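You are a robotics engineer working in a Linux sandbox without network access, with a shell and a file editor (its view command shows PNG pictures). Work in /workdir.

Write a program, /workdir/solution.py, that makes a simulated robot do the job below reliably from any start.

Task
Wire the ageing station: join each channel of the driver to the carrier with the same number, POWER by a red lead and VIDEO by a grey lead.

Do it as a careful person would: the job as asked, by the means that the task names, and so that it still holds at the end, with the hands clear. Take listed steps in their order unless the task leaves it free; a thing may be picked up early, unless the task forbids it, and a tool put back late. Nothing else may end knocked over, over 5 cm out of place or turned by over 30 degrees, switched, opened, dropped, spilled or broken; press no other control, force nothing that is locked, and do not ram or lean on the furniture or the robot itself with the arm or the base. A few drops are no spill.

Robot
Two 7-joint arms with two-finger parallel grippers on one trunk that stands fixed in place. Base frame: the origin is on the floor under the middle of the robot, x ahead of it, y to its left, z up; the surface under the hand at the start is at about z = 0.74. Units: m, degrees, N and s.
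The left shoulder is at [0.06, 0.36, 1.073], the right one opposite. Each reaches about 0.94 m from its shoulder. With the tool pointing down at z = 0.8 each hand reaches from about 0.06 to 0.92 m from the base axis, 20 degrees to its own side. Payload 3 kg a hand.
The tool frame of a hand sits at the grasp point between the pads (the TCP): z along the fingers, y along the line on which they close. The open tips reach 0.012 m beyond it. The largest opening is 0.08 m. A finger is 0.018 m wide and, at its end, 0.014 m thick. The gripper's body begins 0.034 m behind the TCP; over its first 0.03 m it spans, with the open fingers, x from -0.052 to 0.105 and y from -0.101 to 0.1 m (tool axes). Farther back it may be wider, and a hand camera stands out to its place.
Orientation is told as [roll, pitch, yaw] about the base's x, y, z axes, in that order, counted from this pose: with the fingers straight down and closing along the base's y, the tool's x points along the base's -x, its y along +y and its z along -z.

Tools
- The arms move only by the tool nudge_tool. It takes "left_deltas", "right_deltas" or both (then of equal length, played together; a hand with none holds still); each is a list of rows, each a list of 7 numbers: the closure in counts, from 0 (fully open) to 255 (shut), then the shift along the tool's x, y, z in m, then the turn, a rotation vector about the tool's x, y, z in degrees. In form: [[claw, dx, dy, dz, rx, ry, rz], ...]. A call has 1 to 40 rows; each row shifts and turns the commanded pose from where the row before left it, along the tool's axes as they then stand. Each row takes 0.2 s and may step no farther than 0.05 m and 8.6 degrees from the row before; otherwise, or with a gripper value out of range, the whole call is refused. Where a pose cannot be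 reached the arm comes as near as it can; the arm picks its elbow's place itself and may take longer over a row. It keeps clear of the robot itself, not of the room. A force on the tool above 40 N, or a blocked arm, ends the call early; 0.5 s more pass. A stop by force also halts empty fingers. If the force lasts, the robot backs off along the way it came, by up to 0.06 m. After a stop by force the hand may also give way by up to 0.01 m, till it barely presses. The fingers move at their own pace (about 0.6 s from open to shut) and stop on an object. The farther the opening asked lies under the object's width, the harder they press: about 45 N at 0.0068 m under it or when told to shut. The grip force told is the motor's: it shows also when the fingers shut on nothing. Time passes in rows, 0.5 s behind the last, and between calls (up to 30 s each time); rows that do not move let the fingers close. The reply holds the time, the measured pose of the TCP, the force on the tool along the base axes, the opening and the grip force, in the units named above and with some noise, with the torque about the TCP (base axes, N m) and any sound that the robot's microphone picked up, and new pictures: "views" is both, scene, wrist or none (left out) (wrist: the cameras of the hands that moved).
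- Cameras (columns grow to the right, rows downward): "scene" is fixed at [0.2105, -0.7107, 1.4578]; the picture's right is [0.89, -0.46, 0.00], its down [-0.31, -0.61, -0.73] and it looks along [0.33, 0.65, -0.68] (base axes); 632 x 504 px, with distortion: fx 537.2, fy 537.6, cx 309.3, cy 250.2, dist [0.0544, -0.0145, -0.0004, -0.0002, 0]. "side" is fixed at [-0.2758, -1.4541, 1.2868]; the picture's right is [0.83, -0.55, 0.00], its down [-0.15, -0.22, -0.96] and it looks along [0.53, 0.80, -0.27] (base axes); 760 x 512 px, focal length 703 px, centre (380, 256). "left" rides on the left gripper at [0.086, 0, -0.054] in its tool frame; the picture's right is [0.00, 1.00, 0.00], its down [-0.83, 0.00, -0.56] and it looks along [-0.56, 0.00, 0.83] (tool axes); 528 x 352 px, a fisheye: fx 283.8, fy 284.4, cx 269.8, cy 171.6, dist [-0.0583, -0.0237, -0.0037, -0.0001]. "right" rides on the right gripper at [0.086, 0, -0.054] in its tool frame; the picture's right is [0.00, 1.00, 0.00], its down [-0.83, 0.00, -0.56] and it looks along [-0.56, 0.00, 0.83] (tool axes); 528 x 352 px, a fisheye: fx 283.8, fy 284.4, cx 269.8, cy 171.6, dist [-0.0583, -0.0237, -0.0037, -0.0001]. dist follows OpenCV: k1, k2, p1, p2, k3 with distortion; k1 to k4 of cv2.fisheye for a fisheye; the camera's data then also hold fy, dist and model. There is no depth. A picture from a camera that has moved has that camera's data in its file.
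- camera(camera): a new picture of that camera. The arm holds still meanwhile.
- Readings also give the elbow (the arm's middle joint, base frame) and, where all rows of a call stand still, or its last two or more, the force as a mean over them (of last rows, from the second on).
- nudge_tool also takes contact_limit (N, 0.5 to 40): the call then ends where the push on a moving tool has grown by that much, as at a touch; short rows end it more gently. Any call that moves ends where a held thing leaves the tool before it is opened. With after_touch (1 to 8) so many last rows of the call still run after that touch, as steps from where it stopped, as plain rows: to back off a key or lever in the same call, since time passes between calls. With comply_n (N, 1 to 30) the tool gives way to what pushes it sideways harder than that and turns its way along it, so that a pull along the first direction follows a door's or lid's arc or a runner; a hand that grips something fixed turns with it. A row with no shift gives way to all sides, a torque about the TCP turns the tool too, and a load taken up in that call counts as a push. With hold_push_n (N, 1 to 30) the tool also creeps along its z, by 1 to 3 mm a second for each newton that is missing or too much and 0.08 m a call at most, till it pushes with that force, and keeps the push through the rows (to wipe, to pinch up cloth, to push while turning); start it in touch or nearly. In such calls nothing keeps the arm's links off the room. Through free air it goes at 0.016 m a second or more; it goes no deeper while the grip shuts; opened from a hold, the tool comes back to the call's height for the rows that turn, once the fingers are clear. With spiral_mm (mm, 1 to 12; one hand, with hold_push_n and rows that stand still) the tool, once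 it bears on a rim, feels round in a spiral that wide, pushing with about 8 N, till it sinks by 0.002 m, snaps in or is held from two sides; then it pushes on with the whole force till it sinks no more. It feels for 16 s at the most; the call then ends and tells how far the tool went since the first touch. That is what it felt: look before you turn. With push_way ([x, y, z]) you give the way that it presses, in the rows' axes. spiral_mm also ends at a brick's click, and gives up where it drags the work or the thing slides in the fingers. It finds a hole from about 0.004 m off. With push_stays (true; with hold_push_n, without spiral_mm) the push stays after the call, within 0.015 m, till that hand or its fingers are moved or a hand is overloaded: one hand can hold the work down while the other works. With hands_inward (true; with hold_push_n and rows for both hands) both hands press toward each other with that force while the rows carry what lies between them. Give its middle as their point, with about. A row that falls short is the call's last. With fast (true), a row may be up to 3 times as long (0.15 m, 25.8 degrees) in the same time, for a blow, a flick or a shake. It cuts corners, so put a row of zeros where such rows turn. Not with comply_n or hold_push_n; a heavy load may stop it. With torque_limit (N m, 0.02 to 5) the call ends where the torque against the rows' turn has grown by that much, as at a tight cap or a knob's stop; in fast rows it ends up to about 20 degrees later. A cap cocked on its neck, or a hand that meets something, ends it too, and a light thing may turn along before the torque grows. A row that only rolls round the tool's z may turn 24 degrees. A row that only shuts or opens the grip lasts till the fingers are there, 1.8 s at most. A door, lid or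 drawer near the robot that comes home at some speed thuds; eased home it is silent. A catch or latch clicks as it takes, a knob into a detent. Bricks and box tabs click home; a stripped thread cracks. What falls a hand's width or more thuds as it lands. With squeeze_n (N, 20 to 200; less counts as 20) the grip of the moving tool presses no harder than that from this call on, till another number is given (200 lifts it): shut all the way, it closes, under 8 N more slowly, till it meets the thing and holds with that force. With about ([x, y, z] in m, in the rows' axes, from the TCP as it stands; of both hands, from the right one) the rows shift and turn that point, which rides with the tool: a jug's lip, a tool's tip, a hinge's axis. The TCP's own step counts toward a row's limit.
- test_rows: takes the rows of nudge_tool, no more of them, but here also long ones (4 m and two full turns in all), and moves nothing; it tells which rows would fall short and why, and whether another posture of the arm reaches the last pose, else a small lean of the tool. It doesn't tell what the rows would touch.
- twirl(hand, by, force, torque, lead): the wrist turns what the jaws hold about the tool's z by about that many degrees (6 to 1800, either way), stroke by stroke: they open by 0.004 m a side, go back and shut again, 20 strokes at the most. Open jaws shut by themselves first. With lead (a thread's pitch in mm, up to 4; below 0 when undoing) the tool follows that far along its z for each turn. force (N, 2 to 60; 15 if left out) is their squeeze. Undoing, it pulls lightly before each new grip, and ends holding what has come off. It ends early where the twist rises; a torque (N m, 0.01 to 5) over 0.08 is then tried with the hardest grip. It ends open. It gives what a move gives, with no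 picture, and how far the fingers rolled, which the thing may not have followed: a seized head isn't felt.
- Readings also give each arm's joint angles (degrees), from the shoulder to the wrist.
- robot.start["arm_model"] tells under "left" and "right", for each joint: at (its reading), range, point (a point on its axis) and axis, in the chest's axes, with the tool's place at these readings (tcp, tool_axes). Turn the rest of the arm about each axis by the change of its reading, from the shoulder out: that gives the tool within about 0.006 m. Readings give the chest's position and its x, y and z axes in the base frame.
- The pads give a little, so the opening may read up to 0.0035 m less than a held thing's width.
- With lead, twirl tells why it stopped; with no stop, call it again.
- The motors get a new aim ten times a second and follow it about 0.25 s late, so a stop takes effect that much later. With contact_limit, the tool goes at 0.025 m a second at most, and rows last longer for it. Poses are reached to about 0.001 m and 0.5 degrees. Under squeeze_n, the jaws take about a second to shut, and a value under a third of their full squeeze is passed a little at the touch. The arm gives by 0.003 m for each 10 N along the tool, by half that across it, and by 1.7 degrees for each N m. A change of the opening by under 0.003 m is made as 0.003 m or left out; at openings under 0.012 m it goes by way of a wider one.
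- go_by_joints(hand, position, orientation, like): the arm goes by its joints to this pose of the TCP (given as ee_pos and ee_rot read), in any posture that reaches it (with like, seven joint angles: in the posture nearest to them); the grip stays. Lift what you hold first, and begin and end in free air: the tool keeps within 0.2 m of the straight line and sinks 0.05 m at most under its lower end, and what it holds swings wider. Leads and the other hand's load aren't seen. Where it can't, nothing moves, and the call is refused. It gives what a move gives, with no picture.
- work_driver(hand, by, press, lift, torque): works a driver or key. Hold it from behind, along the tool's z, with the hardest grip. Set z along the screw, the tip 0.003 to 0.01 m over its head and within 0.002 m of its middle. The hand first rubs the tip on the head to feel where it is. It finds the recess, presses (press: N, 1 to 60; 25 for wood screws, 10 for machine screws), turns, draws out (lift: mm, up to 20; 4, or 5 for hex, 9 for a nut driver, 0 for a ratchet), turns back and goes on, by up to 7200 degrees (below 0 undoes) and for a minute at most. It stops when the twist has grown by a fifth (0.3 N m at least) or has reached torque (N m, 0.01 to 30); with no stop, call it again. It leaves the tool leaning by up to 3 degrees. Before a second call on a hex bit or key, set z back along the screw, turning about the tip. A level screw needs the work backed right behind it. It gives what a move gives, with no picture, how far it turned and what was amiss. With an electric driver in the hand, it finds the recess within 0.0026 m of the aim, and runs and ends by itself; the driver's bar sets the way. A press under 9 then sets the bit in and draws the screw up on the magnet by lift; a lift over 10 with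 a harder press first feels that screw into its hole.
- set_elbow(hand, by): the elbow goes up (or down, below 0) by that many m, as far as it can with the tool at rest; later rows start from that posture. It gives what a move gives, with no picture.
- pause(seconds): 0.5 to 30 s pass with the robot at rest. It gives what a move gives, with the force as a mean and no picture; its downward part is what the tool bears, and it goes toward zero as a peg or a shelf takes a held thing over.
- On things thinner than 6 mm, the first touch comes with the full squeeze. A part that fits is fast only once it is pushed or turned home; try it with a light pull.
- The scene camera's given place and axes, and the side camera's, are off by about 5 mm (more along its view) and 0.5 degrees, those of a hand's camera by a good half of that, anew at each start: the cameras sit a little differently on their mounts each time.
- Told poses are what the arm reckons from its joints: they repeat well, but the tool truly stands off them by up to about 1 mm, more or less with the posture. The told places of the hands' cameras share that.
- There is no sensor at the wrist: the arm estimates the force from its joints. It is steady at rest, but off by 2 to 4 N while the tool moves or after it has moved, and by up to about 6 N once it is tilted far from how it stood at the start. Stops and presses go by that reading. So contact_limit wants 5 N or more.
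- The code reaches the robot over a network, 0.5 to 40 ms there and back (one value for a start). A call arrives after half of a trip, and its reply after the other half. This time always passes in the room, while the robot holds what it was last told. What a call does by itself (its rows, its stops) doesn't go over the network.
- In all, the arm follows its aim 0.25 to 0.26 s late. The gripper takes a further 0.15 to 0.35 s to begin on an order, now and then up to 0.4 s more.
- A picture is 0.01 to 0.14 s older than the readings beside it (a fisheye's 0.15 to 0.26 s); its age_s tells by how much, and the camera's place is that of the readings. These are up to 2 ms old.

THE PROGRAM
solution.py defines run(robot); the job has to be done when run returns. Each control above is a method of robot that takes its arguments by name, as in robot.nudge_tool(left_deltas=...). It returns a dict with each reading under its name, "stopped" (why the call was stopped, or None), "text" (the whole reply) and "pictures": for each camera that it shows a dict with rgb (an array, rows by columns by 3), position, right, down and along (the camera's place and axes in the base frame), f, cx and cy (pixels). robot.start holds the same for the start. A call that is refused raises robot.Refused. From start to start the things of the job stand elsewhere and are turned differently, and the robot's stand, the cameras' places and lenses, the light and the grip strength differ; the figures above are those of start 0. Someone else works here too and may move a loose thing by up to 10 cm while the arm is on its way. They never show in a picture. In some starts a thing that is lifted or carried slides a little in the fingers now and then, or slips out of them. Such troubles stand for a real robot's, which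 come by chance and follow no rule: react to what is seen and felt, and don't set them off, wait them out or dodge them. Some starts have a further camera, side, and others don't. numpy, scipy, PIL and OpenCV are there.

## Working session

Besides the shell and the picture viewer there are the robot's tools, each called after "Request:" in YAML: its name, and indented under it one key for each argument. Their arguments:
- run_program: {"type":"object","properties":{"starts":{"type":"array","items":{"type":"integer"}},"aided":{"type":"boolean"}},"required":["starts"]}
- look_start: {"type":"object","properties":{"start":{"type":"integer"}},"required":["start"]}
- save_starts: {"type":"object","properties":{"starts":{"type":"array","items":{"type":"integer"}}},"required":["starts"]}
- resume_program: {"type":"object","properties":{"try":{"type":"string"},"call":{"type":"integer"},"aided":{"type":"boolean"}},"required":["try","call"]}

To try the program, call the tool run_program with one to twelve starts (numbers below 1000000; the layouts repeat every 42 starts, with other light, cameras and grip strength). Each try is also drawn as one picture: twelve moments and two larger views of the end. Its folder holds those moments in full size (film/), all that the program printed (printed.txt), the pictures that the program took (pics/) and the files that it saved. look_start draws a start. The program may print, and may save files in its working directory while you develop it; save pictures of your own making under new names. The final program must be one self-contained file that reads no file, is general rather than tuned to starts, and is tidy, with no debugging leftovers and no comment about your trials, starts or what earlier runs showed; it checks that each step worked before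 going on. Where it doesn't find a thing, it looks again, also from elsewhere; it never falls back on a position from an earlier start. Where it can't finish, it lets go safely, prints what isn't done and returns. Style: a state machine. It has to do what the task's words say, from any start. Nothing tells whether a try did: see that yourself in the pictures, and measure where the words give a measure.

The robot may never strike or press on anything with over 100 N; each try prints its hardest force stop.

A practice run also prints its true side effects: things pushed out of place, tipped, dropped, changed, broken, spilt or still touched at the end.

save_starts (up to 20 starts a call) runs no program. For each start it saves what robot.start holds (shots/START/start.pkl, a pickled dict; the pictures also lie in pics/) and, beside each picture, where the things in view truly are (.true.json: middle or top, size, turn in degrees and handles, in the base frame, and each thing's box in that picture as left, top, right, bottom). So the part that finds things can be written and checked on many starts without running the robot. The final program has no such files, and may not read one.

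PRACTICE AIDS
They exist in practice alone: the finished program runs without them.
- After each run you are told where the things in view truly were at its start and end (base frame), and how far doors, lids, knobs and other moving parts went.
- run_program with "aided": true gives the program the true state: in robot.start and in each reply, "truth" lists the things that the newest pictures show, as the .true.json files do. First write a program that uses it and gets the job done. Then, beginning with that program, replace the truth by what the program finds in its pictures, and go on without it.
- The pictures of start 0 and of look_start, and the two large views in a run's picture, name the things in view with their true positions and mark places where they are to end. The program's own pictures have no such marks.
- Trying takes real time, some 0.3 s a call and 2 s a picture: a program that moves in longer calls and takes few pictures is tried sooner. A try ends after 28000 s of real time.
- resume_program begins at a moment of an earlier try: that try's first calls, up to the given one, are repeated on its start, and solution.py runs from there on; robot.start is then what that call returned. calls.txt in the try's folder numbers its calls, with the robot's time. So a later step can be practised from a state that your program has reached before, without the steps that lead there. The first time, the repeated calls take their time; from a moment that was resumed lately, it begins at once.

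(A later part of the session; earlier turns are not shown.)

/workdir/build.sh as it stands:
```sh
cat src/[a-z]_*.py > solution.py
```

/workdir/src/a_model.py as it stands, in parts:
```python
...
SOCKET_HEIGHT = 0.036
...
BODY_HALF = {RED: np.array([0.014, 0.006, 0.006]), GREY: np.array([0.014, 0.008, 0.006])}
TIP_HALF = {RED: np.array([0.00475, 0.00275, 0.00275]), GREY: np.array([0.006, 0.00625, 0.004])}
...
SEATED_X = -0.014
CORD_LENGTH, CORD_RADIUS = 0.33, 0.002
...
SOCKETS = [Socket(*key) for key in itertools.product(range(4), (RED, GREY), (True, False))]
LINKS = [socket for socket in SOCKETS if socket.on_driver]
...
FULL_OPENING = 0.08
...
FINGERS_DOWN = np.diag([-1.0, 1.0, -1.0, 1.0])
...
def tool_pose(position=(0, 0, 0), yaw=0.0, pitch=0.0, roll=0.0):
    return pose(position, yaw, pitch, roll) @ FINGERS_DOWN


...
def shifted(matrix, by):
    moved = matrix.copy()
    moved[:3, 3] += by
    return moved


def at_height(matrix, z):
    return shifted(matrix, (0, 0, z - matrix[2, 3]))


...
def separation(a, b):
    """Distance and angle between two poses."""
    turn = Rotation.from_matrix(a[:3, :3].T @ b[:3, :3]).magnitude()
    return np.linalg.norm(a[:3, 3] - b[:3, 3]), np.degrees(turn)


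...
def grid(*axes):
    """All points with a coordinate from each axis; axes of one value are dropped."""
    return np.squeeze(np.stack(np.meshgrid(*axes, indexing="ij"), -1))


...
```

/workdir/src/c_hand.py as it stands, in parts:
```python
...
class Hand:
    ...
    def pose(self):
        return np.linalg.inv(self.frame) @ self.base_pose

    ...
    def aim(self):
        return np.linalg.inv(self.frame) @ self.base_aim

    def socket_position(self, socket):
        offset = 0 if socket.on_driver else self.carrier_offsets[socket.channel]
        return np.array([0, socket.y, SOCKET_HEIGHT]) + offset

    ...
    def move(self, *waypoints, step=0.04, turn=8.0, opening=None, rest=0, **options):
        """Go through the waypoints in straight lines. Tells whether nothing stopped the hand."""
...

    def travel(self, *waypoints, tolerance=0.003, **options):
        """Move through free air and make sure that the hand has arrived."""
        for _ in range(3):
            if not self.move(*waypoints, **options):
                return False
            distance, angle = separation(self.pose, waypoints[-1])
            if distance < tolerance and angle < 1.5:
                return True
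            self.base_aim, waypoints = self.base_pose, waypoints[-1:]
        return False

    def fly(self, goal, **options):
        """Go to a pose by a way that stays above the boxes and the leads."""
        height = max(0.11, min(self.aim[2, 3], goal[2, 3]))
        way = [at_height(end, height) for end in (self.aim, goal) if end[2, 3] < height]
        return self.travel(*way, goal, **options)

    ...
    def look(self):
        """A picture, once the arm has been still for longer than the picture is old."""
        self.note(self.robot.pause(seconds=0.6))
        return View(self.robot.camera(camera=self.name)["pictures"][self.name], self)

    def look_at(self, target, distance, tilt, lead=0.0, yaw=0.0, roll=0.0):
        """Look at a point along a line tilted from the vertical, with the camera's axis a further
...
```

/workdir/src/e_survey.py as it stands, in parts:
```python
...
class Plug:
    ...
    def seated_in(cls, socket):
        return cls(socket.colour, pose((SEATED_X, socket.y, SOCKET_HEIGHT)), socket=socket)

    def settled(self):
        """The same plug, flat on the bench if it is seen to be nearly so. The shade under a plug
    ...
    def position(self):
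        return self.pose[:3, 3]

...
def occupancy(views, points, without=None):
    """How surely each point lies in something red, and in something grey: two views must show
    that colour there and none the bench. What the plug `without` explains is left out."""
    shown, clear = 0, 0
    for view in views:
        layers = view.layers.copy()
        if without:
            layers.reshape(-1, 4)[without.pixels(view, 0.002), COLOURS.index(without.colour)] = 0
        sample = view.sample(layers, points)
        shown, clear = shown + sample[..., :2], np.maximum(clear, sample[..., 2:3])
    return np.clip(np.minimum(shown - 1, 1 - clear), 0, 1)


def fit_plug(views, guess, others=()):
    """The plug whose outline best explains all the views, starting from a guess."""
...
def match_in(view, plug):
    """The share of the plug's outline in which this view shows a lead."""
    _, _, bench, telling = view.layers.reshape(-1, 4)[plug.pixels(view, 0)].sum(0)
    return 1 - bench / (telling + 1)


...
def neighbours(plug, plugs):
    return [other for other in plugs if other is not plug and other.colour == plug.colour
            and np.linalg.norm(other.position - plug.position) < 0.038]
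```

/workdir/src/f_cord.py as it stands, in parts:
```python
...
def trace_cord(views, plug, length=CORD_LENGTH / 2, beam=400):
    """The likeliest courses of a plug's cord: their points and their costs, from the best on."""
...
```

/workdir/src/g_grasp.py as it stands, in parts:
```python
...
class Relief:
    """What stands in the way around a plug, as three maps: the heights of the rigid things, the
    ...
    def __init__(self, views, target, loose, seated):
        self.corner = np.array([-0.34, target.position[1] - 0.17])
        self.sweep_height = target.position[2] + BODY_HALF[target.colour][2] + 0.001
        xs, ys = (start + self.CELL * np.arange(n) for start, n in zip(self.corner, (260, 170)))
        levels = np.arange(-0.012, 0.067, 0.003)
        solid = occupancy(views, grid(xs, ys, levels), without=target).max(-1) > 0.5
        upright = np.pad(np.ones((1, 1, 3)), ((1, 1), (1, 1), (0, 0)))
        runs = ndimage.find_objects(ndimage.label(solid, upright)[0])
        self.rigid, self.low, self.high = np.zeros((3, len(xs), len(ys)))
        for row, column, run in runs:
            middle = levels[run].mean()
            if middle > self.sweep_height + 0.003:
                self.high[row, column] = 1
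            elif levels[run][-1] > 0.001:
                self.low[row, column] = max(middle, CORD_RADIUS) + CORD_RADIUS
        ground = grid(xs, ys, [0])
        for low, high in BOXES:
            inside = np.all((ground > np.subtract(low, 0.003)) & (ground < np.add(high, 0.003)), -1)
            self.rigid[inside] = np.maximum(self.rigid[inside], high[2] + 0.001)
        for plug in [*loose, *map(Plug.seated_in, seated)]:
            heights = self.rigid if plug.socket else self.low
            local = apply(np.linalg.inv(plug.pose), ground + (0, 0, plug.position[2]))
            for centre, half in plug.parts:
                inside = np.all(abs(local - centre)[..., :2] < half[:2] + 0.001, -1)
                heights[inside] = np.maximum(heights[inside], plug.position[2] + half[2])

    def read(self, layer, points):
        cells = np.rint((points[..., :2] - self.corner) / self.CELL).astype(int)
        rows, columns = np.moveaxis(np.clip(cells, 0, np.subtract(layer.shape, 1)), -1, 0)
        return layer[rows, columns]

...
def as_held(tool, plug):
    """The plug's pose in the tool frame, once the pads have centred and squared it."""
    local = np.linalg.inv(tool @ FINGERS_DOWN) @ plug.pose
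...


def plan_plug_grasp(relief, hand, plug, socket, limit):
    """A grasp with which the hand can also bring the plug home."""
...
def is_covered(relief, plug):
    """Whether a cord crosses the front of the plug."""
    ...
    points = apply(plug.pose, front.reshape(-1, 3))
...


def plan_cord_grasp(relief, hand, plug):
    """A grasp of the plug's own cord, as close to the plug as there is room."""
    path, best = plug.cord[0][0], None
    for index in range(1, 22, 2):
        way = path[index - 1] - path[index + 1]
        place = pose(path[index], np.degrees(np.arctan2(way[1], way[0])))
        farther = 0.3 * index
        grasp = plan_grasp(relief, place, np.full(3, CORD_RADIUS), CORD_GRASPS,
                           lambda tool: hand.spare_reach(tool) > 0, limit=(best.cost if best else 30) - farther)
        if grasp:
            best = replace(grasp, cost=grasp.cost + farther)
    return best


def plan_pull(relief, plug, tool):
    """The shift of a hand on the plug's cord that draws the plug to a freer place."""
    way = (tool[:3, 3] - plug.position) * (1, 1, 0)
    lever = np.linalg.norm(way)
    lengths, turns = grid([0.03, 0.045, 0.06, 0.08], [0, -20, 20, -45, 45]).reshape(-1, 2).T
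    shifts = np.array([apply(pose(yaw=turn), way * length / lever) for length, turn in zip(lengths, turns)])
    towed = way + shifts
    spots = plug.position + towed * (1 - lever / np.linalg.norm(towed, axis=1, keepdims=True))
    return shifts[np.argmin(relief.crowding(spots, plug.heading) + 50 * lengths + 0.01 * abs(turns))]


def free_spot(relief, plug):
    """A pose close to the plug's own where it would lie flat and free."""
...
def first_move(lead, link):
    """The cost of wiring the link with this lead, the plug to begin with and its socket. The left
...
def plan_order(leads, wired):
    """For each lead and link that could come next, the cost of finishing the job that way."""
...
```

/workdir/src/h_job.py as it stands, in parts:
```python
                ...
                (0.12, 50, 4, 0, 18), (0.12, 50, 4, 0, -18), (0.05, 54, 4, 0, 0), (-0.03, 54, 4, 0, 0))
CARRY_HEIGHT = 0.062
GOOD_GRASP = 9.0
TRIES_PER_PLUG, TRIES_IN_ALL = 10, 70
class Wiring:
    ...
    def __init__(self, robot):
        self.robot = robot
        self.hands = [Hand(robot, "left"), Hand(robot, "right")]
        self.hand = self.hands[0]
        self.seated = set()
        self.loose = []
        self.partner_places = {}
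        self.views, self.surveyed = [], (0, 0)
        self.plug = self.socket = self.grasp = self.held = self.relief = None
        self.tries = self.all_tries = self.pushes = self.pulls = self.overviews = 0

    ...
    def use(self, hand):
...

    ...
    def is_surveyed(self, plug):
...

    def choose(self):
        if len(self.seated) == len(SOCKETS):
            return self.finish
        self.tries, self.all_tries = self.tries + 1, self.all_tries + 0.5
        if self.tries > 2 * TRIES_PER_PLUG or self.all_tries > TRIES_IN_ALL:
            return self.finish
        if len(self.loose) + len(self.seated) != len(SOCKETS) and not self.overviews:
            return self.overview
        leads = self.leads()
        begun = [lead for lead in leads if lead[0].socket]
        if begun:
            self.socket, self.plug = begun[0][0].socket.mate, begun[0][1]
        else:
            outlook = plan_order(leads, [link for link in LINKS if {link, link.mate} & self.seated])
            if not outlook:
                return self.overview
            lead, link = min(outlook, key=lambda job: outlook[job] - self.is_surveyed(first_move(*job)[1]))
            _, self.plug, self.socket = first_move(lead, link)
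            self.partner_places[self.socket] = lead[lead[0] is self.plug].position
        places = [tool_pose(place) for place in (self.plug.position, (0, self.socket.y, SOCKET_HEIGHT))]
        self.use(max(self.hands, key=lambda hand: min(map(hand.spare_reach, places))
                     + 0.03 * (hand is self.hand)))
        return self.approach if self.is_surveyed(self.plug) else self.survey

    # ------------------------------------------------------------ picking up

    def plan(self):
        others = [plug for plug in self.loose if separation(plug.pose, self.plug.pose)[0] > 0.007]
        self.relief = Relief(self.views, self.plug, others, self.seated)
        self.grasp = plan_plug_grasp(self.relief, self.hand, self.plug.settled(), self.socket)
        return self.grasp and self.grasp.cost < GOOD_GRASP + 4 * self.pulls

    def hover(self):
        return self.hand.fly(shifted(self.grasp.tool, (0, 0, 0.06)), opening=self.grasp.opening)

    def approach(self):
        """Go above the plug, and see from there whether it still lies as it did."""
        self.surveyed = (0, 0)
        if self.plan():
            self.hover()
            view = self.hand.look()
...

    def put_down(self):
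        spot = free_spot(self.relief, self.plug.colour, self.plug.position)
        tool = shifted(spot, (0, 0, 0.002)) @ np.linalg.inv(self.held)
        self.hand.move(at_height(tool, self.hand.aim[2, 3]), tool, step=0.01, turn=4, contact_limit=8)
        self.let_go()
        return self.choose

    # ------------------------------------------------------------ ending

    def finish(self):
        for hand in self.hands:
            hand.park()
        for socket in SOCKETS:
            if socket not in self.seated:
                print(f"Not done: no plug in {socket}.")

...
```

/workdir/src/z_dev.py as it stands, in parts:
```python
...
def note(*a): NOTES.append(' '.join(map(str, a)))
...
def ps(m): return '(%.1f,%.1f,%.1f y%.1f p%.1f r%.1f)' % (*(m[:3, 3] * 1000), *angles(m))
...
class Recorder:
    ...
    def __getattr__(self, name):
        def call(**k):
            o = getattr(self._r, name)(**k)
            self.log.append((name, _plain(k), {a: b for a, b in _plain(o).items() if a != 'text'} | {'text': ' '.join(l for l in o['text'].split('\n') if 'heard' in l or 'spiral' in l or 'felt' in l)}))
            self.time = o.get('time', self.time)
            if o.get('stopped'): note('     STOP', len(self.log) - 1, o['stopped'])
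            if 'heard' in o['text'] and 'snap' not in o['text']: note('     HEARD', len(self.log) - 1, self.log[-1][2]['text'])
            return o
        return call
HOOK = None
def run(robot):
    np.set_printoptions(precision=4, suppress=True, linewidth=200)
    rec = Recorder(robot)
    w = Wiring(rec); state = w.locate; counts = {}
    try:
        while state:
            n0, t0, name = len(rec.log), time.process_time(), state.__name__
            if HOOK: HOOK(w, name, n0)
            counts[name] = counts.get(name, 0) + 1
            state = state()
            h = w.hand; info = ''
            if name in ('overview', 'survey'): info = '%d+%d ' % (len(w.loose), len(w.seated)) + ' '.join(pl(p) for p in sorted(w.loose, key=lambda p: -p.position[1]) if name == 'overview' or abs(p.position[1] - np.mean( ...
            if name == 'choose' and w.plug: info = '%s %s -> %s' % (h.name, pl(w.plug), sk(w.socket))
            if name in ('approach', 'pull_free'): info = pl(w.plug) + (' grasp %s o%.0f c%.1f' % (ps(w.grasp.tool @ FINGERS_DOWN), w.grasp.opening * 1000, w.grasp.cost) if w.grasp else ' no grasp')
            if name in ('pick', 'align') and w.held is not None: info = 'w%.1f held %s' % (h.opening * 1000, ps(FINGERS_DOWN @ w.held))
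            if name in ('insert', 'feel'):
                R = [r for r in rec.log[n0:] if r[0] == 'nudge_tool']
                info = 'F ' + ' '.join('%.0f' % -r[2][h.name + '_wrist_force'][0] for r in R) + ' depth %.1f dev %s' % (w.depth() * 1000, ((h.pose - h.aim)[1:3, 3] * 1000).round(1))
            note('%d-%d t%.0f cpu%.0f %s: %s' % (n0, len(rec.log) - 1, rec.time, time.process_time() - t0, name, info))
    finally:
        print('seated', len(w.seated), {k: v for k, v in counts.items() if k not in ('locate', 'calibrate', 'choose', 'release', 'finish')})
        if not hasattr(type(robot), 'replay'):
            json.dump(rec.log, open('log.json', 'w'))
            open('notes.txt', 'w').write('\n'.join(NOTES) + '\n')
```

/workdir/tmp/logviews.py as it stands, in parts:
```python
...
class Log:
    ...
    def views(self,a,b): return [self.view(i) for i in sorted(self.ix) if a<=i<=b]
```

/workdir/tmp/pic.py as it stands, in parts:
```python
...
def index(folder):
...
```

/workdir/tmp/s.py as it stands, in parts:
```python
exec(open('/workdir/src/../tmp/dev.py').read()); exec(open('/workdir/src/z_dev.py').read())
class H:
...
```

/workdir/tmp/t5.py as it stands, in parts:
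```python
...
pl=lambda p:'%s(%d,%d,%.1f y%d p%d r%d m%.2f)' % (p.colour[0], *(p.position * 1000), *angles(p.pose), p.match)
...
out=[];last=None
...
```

View /workdir/tmp/m.png

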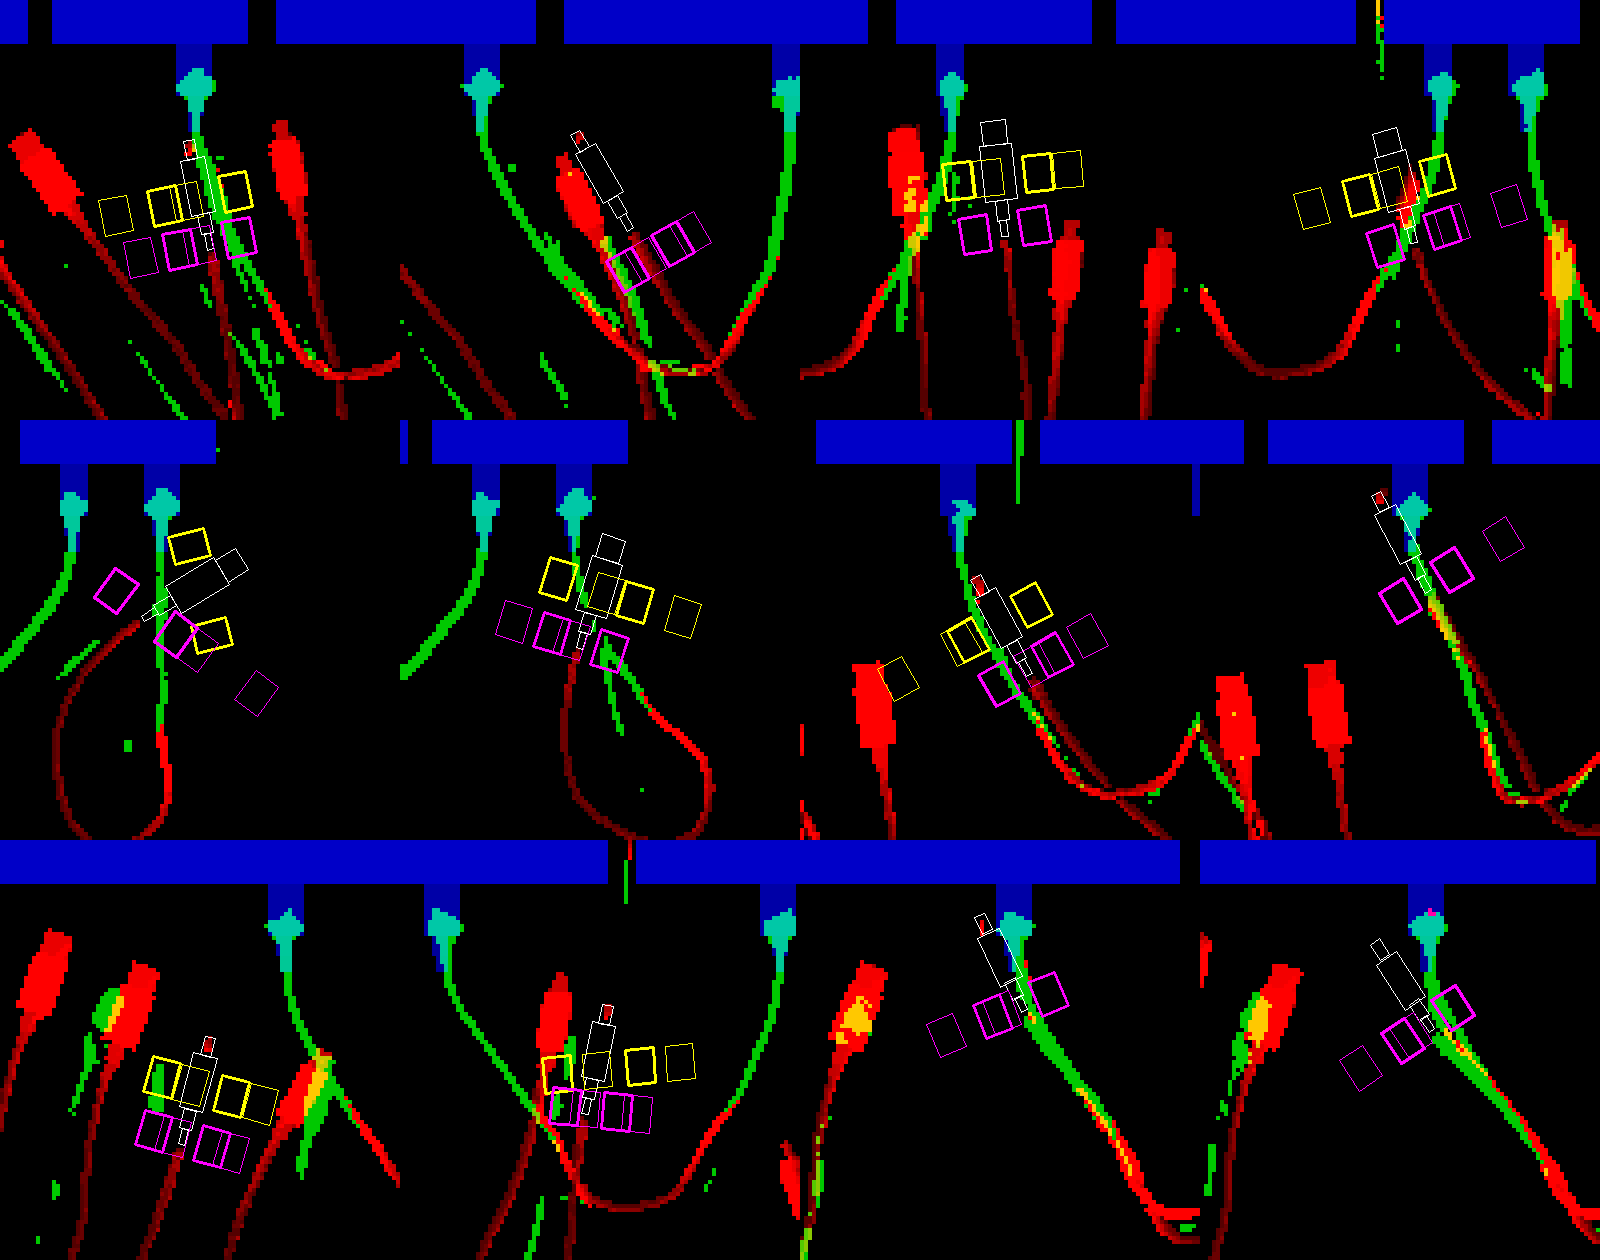

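```bash
cd /workdir; python3 - <<'EOF'
s=open('src/e_survey.py').read()
s=s.replace('''    that colour there and none the bench. What the plug `without` explains is left out."""''','''    that colour there and none the bench. What the plug `without` explains counts only a little."""''')
s=s.replace('''COLOURS.index(without.colour)] = 0''','''COLOURS.index(without.colour)] *= 0.3''')
open('src/e_survey.py','w').write(s)
s=open('src/g_grasp.py').read()
s=s.replace('''        ground = grid(xs, ys, [0])
''','''        for socket in seated:
            if abs(socket.y - target.position[1]) < 0.11:
                path = trace_cord(views, Plug.seated_in(socket), 0.11, 100)[0][0]
                hanging = self.cells(path[path[:, 2] > self.sweep_height + 0.003])
                cv2.polylines(self.high, [np.int32(hanging[:, ::-1])], False, 1, 2)
        ground = grid(xs, ys, [0])
''')
s=s.replace('''    def read(self, layer, points):
        cells = np.rint((points[..., :2] - self.corner) / self.CELL).astype(int)
        rows, columns = np.moveaxis(np.clip(cells, 0, np.subtract(layer.shape, 1)), -1, 0)
''','''    def cells(self, points):
        return np.rint((points[..., :2] - self.corner) / self.CELL).astype(int)

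    def read(self, layer, points):
        rows, columns = np.moveaxis(np.clip(self.cells(points), 0, np.subtract(layer.shape, 1)), -1, 0)
''')
s=s.replace('for index in range(1, 22, 2):','for index in range(1, len(path) - 1, 2):').replace('farther = 0.3 * index','farther = 0.25 * index')
s=s.replace('''    way = (tool[:3, 3] - plug.position) * (1, 1, 0)
''','''    way = (tool[:3, 3] - plug.position) * (1, 1, 0)
''')
open('src/g_grasp.py','w').write(s)

s=open('src/c_hand.py').read()
s=s.replace('''    def travel(self,''','''    def trim(self):
        """Count the next move from where the hand is, so that it makes up for the arm's error."""
        self.base_aim = self.base_pose

    def travel(self,''')
s=s.replace('''            self.base_aim, waypoints = self.base_pose, waypoints[-1:]
''','''            self.trim()
            waypoints = waypoints[-1:]
''')
open('src/c_hand.py','w').write(s)

s=open('src/h_job.py').read()
a=s.index('    def choose(self):'); b=s.index('    # ------------------------------------------------------------ ending')
s=s[:a]+'''    def choose(self):
        if len(self.seated) == len(SOCKETS):
            return self.finish
        self.tries, self.all_tries = self.tries + 1, self.all_tries + 0.5
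        if self.tries > 2 * TRIES_PER_PLUG or self.all_tries > TRIES_IN_ALL:
            return self.finish
        if len(self.loose) + len(self.seated) != len(SOCKETS) and not self.overviews:
            return self.overview
        leads = self.leads()
        begun = [lead for lead in leads if lead[0].socket]
        if begun:
            self.socket, self.plug = begun[0][0].socket.mate, begun[0][1]
        else:
            outlook = plan_order(leads, [link for link in LINKS if {link, link.mate} & self.seated])
            if not outlook:
                return self.overview
            lead, link = min(outlook, key=lambda job: (not self.is_surveyed(first_move(*job)[1]), outlook[job]))
            _, self.plug, self.socket = first_move(lead, link)
            self.partner_places[self.socket] = lead[lead[0] is self.plug].position
        places = [tool_pose(place) for place in (self.plug.position, (0, self.socket.y, SOCKET_HEIGHT))]
        self.use(max(self.hands, key=lambda hand: min(map(hand.spare_reach, places))
                     + 0.03 * (hand is self.hand)))
        return self.approach if self.is_surveyed(self.plug) else self.survey

    # ------------------------------------------------------------ picking up

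    def plan(self):
        """Plan a grasp of the plug. The more often it has been pulled about, the worse one will do."""
        others = [plug for plug in self.loose if separation(plug.pose, self.plug.pose)[0] > 0.007]
        self.relief = Relief(self.views, self.plug, others, self.seated)
        self.grasp = plan_plug_grasp(self.relief, self.hand, self.plug.settled(), self.socket,
                                     GOOD_GRASP + 3 * self.pulls)
        return self.grasp

    def hover(self):
        return self.hand.fly(shifted(self.grasp.entry, (0, 0, 0.05)), opening=self.grasp.opening)

    def approach(self):
        """Go above the plug, and see from there whether it still lies as it did."""
        self.surveyed = (0, 0)
        if self.plan():
            self.hover()
            view = self.hand.look()
        else:
            view = self.hand.look_at(self.plug.position, 0.17, 30, 12)
        close = neighbours(self.plug, self.loose)
        if match_in(view, self.plug) < 0.6:
            return self.choose
        self.views.append(view)
        self.plug = fit_plug(self.views, self.plug, close)
        return self.pick if self.plan() else self.pull_free

    def take(self, narrowest, widest):
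        """Go down and close the fingers. Tells whether they hold something of such a width."""
        hand, tool, entry = self.hand, self.grasp.tool, self.grasp.entry
        hand.travel(shifted(entry, (0, 0, 0.05)), opening=self.grasp.opening)
        hand.move(shifted(entry, (0, 0, 0.035)))
        hand.trim()
        if not hand.move(entry, at_height(tool, entry[2, 3]), step=0.005, contact_limit=10):
            return False
        hand.trim()
        hand.move(tool, step=0.003, contact_limit=8)
        if hand.pose[2, 3] > tool[2, 3] + 0.002:
            return False
        hand.move(rest=2, opening=0)
        return narrowest - 0.0022 < hand.opening < widest + 0.0003

    def pick(self):
        width = 2 * BODY_HALF[self.plug.colour][1]
        if not self.take(width, width):
            return self.let_go
        self.held = as_held(self.hand.pose, self.plug.settled())
        self.hand.look()
        return self.carry

    def pull_free(self):
        """Draw a plug that can't be gripped where it lies to a freer place, by its own cord."""
        self.pulls += 1
        self.plug.cord = trace_cord(self.views, self.plug)
        self.grasp = plan_cord_grasp(self.relief, self.hand, self.plug)
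        if not self.grasp or not self.hover():
            return self.choose
        if self.take(2 * CORD_RADIUS, 0.008):
            raised = shifted(self.hand.aim, (0, 0, 0.004))
            goal = shifted(raised, plan_pull(self.relief, self.plug, raised))
            self.hand.move(raised, goal, shifted(goal, (0, 0, -0.002)), step=0.005, contact_limit=10)
        return self.let_go

    def let_go(self):
        if self.hand.claw == 255:
            self.hand.move(rest=2, opening=max(self.hand.opening + 0.007, 0.014))
        return self.rise

    def rise(self):
        """Go up until no cord can still hang on a finger. If one does, slip out from under it."""
        hand = self.hand
        for turn in (0, 50, -50, 0):
            start, idle = hand.aim, hand.force
            if hand.move(at_height(start, CLEAR_HEIGHT), step=0.01, contact_limit=11):
                break
            pull = (hand.force - idle) * (1, 1, 0)
            slack = at_height(hand.pose, max(hand.pose[2, 3] - 0.04, 0.08))
            slack = shifted(slack, 0.03 * pull / (np.linalg.norm(pull) + 1))
            hand.move(slack, step=0.01, contact_limit=11)
            hand.move(tool_pose(hand.aim[:3, 3], turn), opening=FULL_OPENING, contact_limit=11)
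        return self.choose

    # ------------------------------------------------------------ plugging in

    def tool_for(self, x, z=None):
        """The tool's pose that holds the plug square to its socket, this far from home."""
        place = self.hand.socket_position(self.socket) + (SEATED_X + x, 0, 0)
        return (pose(place) if z is None else at_height(pose(place), z)) @ np.linalg.inv(self.held)

    def holds_plug(self):
        return self.hand.opening > 2 * BODY_HALF[self.plug.colour][1] - 0.003

    @property
    def depth(self):
        """How far the held plug still is from home, below 0."""
        return (self.hand.pose @ self.held)[0, 3] - self.hand.socket_position(self.socket)[0] - SEATED_X

    @property
    def rim(self):
        """The depth at which the plug's tip reaches the front of the box."""
        return -2 * TIP_HALF[self.plug.colour][0]

    def carry(self):
        hand = self.hand
        way = [shifted(hand.aim, (0, 0, 0.003))]
        if is_covered(self.relief, self.plug):
            way.append(shifted(way[0], (0, 0, 0.005) - 0.025 * self.plug.pose[:3, 0] * (1, 1, 0)))
        ahead = self.tool_for(-0.04, CARRY_HEIGHT)
        lifted = at_height(way[-1], ahead[2, 3])
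        way += [lifted, shifted(lifted, (min(ahead[0, 3] - lifted[0, 3], 0), 0, 0)), ahead, self.tool_for(-0.03)]
        arrived = hand.move(*way, step=0.01, turn=4, contact_limit=min(10 + 1.5 * self.tries, 22))
        if not self.holds_plug():
            return self.let_go
        if not arrived:
            return self.put_down
        hand.look()
        return self.line_up

    def line_up(self):
        for gap in (0.01, 0.006, 0.0035):
            self.hand.trim()
            self.hand.move(self.tool_for(self.rim - gap), step=0.004, contact_limit=12)
        self.idle_force, self.felt = self.hand.force, False
        return self.push

    def push(self):
        """Push in small steps until the plug snaps home."""
        hand = self.hand
        for _ in range(25):
            hand.move(shifted(hand.aim, (0.002, 0, 0)))
            force = (self.idle_force - hand.force)[0]
            if hand.snapped:
                return self.release
            if force > 11 and self.depth < self.rim + 0.002 and not self.felt:
                return self.feel
            if force > HARDEST_PUSH or self.depth > 0.008 or not self.holds_plug():
                break
        return self.withdraw

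    def feel(self):
        """The tip bears on the front of the box: feel round for the hole."""
        hand = self.hand
        hand.look()
        self.felt = True
        hand.move(hand.pose, rest=1)
        hand.move(rest=2, hold_push_n=12, spiral_mm=6, push_way=self.held[:3, 0].tolist())
        hand.trim()
        if hand.snapped:
            return self.release
        return self.push if self.depth > self.rim + 0.001 else self.withdraw

    def withdraw(self):
        self.hand.look()
        self.hand.trim()
        self.hand.move(shifted(self.hand.aim, (-0.03 - self.depth, 0, 0)), step=0.004)
        return self.put_down if self.holds_plug() else self.let_go

    def release(self):
        hand = self.hand
        self.seated.add(self.socket)
        self.loose = [plug for plug in self.loose if separation(plug.pose, self.plug.pose)[0] > 0.007]
        self.tries = self.pulls = self.overviews = 0
        hand.move(hand.pose, rest=1)
        beside = [np.sign(other.y - self.socket.y) for other in self.seated
                  if 0 < abs(other.y - self.socket.y) < 0.035]
        hand.move(rest=2, opening=hand.opening + (0.009, 0.006, 0.0042)[len(beside)])
        hand.move(shifted(hand.aim, (0, -0.001 * sum(beside), 0)))
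        return self.rise

    def put_down(self):
        hand = self.hand
        tool = shifted(free_spot(self.relief, self.plug), (0, 0, 0.001)) @ np.linalg.inv(self.held)
        height = max(hand.aim[2, 3], tool[2, 3] + CARRY_HEIGHT * (hand.aim[2, 3] > 0.035))
        hand.move(at_height(hand.aim, height), at_height(tool, height), step=0.01, turn=4, contact_limit=14)
        hand.move(at_height(hand.aim, tool[2, 3]), step=0.005, contact_limit=8)
        return self.let_go

'''+s[b:]
s=s.replace('CARRY_HEIGHT = 0.062\nGOOD_GRASP = 9.0','CARRY_HEIGHT, CLEAR_HEIGHT = 0.062, 0.18\nHARDEST_PUSH = 33\nGOOD_GRASP = 6.0')
s=s.replace('self.tries = self.all_tries = self.pushes = self.pulls = self.overviews = 0','self.idle_force, self.felt = None, False\n        self.tries = self.all_tries = self.pulls = self.overviews = 0')
open('src/h_job.py','w').write(s)

s=open('src/z_dev.py').read()
s=s.replace("""' '.join(l for l in o['text'].split('\\n') if 'heard' in l or 'spiral' in l or 'felt' in l)""","""o['text'] if 'spiral_mm' in k else ' '.join(l for l in o['text'].split('\\n') if 'heard' in l)""")
a=s.index("            if name in ('approach', 'pull_free')"); b=s.index("            note('%d-%d")
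s=s[:a]+'''            if name in ('approach', 'pull_free'): info = pl(w.plug) + (' grasp %s o%.0f c%.1f s%.0f' % (ps(w.grasp.tool @ FINGERS_DOWN), w.grasp.opening * 1000, w.grasp.cost, (w.grasp.entry - w.grasp.tool)[1, 3] * 1000) if w.grasp else ' no grasp')
            if name in ('pick', 'pull_free'): info += ' w%.1f' % (h.opening * 1000)
            if name == 'pick': info += ' held %s' % ps(FINGERS_DOWN @ w.held) if state == w.carry else ' FAILED at %s' % ps(h.pose @ FINGERS_DOWN)
            if name in ('push', 'feel', 'line_up'):
                R = [r for r in rec.log[n0:] if r[0] == 'nudge_tool']; x1 = R[-1][2][h.name + '_ee_pos'][0]
                info = ' '.join('%.1f:%.0f' % ((w.depth - w.rim + r[2][h.name + '_ee_pos'][0] - x1) * 1000, -r[2][h.name + '_wrist_force'][0]) for r in R) + ' off %s' % ((h.pose - w.tool_for(0))[1:3, 3] * 1000).round(1) + ' SNAP' * h.snapped
'''+s[b:]
s=s.replace("HOOK = None",'''import random
def HOOK(w, name, n):
    if name == 'carry' and w.tries <= 2 and random.random() < 0.4:
        d = (0, random.uniform(-2, 2) / 1000, random.choice((-1, 1)) * random.uniform(2, 5) / 1000)
        w.held = w.held @ pose(d); note('     INJECT', n, np.round(np.array(d) * 1000, 1))
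''')
s=s.replace("('locate', 'calibrate', 'choose', 'release', 'finish')","('locate', 'calibrate', 'choose', 'release', 'finish', 'survey', 'approach', 'rise', 'line_up', 'push')")
open('src/z_dev.py','w').write(s)
EOF
sh build.sh; python3 -c "import solution"; python3 tmp/t5.py | cut -c1-150; python3 -c "
import cv2;a=cv2.imread('/workdir/tmp/m.png');cv2.imwrite('/workdir/tmp/m.png',a[420:840])"
```

```text
1 207 r(-74,168,6.9 y11 p-3 r0 m0.78) 1.1s c1.5 (-80,167,14.0 y11 p0 r0) sweep 25 cov True | cord c0.9 pull [-25.  17.]
1 227 r(-68,111,6.3 y30 p0 r-9 m0.78) 1.8s None cov True | cord c17.0 pull [-17. -78.]
1 314 g(-67,-194,7.0 y5 p0 r-2 m0.74) 1.0s c0.5 (-69,-194,14.0 y6 p0 r0) sweep 15 cov False | cord c0.3 pull [-29.   7.]
1 458 g(-71,-149,6.9 y14 p-3 r2 m0.69) 1.1s c0.8 (-74,-150,14.0 y15 p0 r0) sweep 25 cov False | cord c1.3 pull [-29. -52.]
4 371 g(-64,-342,6.2 y-59 p0 r5 m0.71) 1.8s c9.3 (-67,-346,18.3 y-75 p8 r6) sweep 10 cov False | cord c3.0 pull [-10.  79.]
4 411 g(-64,-336,7.5 y-17 p0 r-5 m0.69) 1.2s c1.8 (-66,-336,14.0 y-17 p0 r0) sweep 35 cov True | cord c1.1 pull [-37.  71.]
4 606 r(-80,149,6.7 y28 p-3 r-6 m0.74) 1.0s c1.2 (-82,149,14.0 y29 p0 r0) sweep 40 cov True | cord c0.9 pull [-77.  22.]
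4 679 r(-38,176,7.4 y28 p-3 r-1 m0.78) 3.0s None cov True | cord c2.0 pull [-22. -77.]
2 239 r(-102,-1,6.8 y-15 p-2 r0 m0.80) 0.8s c0.5 (-104,-1,14.0 y-15 p0 r0) sweep 15 cov False | cord c0.6 pull [-29.   8.]
2 268 r(-86,-123,7.1 y-11 p-2 r-2 m0.78) 1.8s c14.1 (-99,-125,18.1 y4 p-14 r6) sweep 20 cov False | cord c2.8 pull [-24. -19.]
2 367 r(-38,-37,11.7 y25 p16 r-2 m0.75) 3.6s None cov True | cord c1.1 pull [-56.  21.]
2 408 r(-50,-30,11.7 y33 p18 r-5 m0.78) 2.7s None cov False | cord c1.1 pull [-59.  12.]
```

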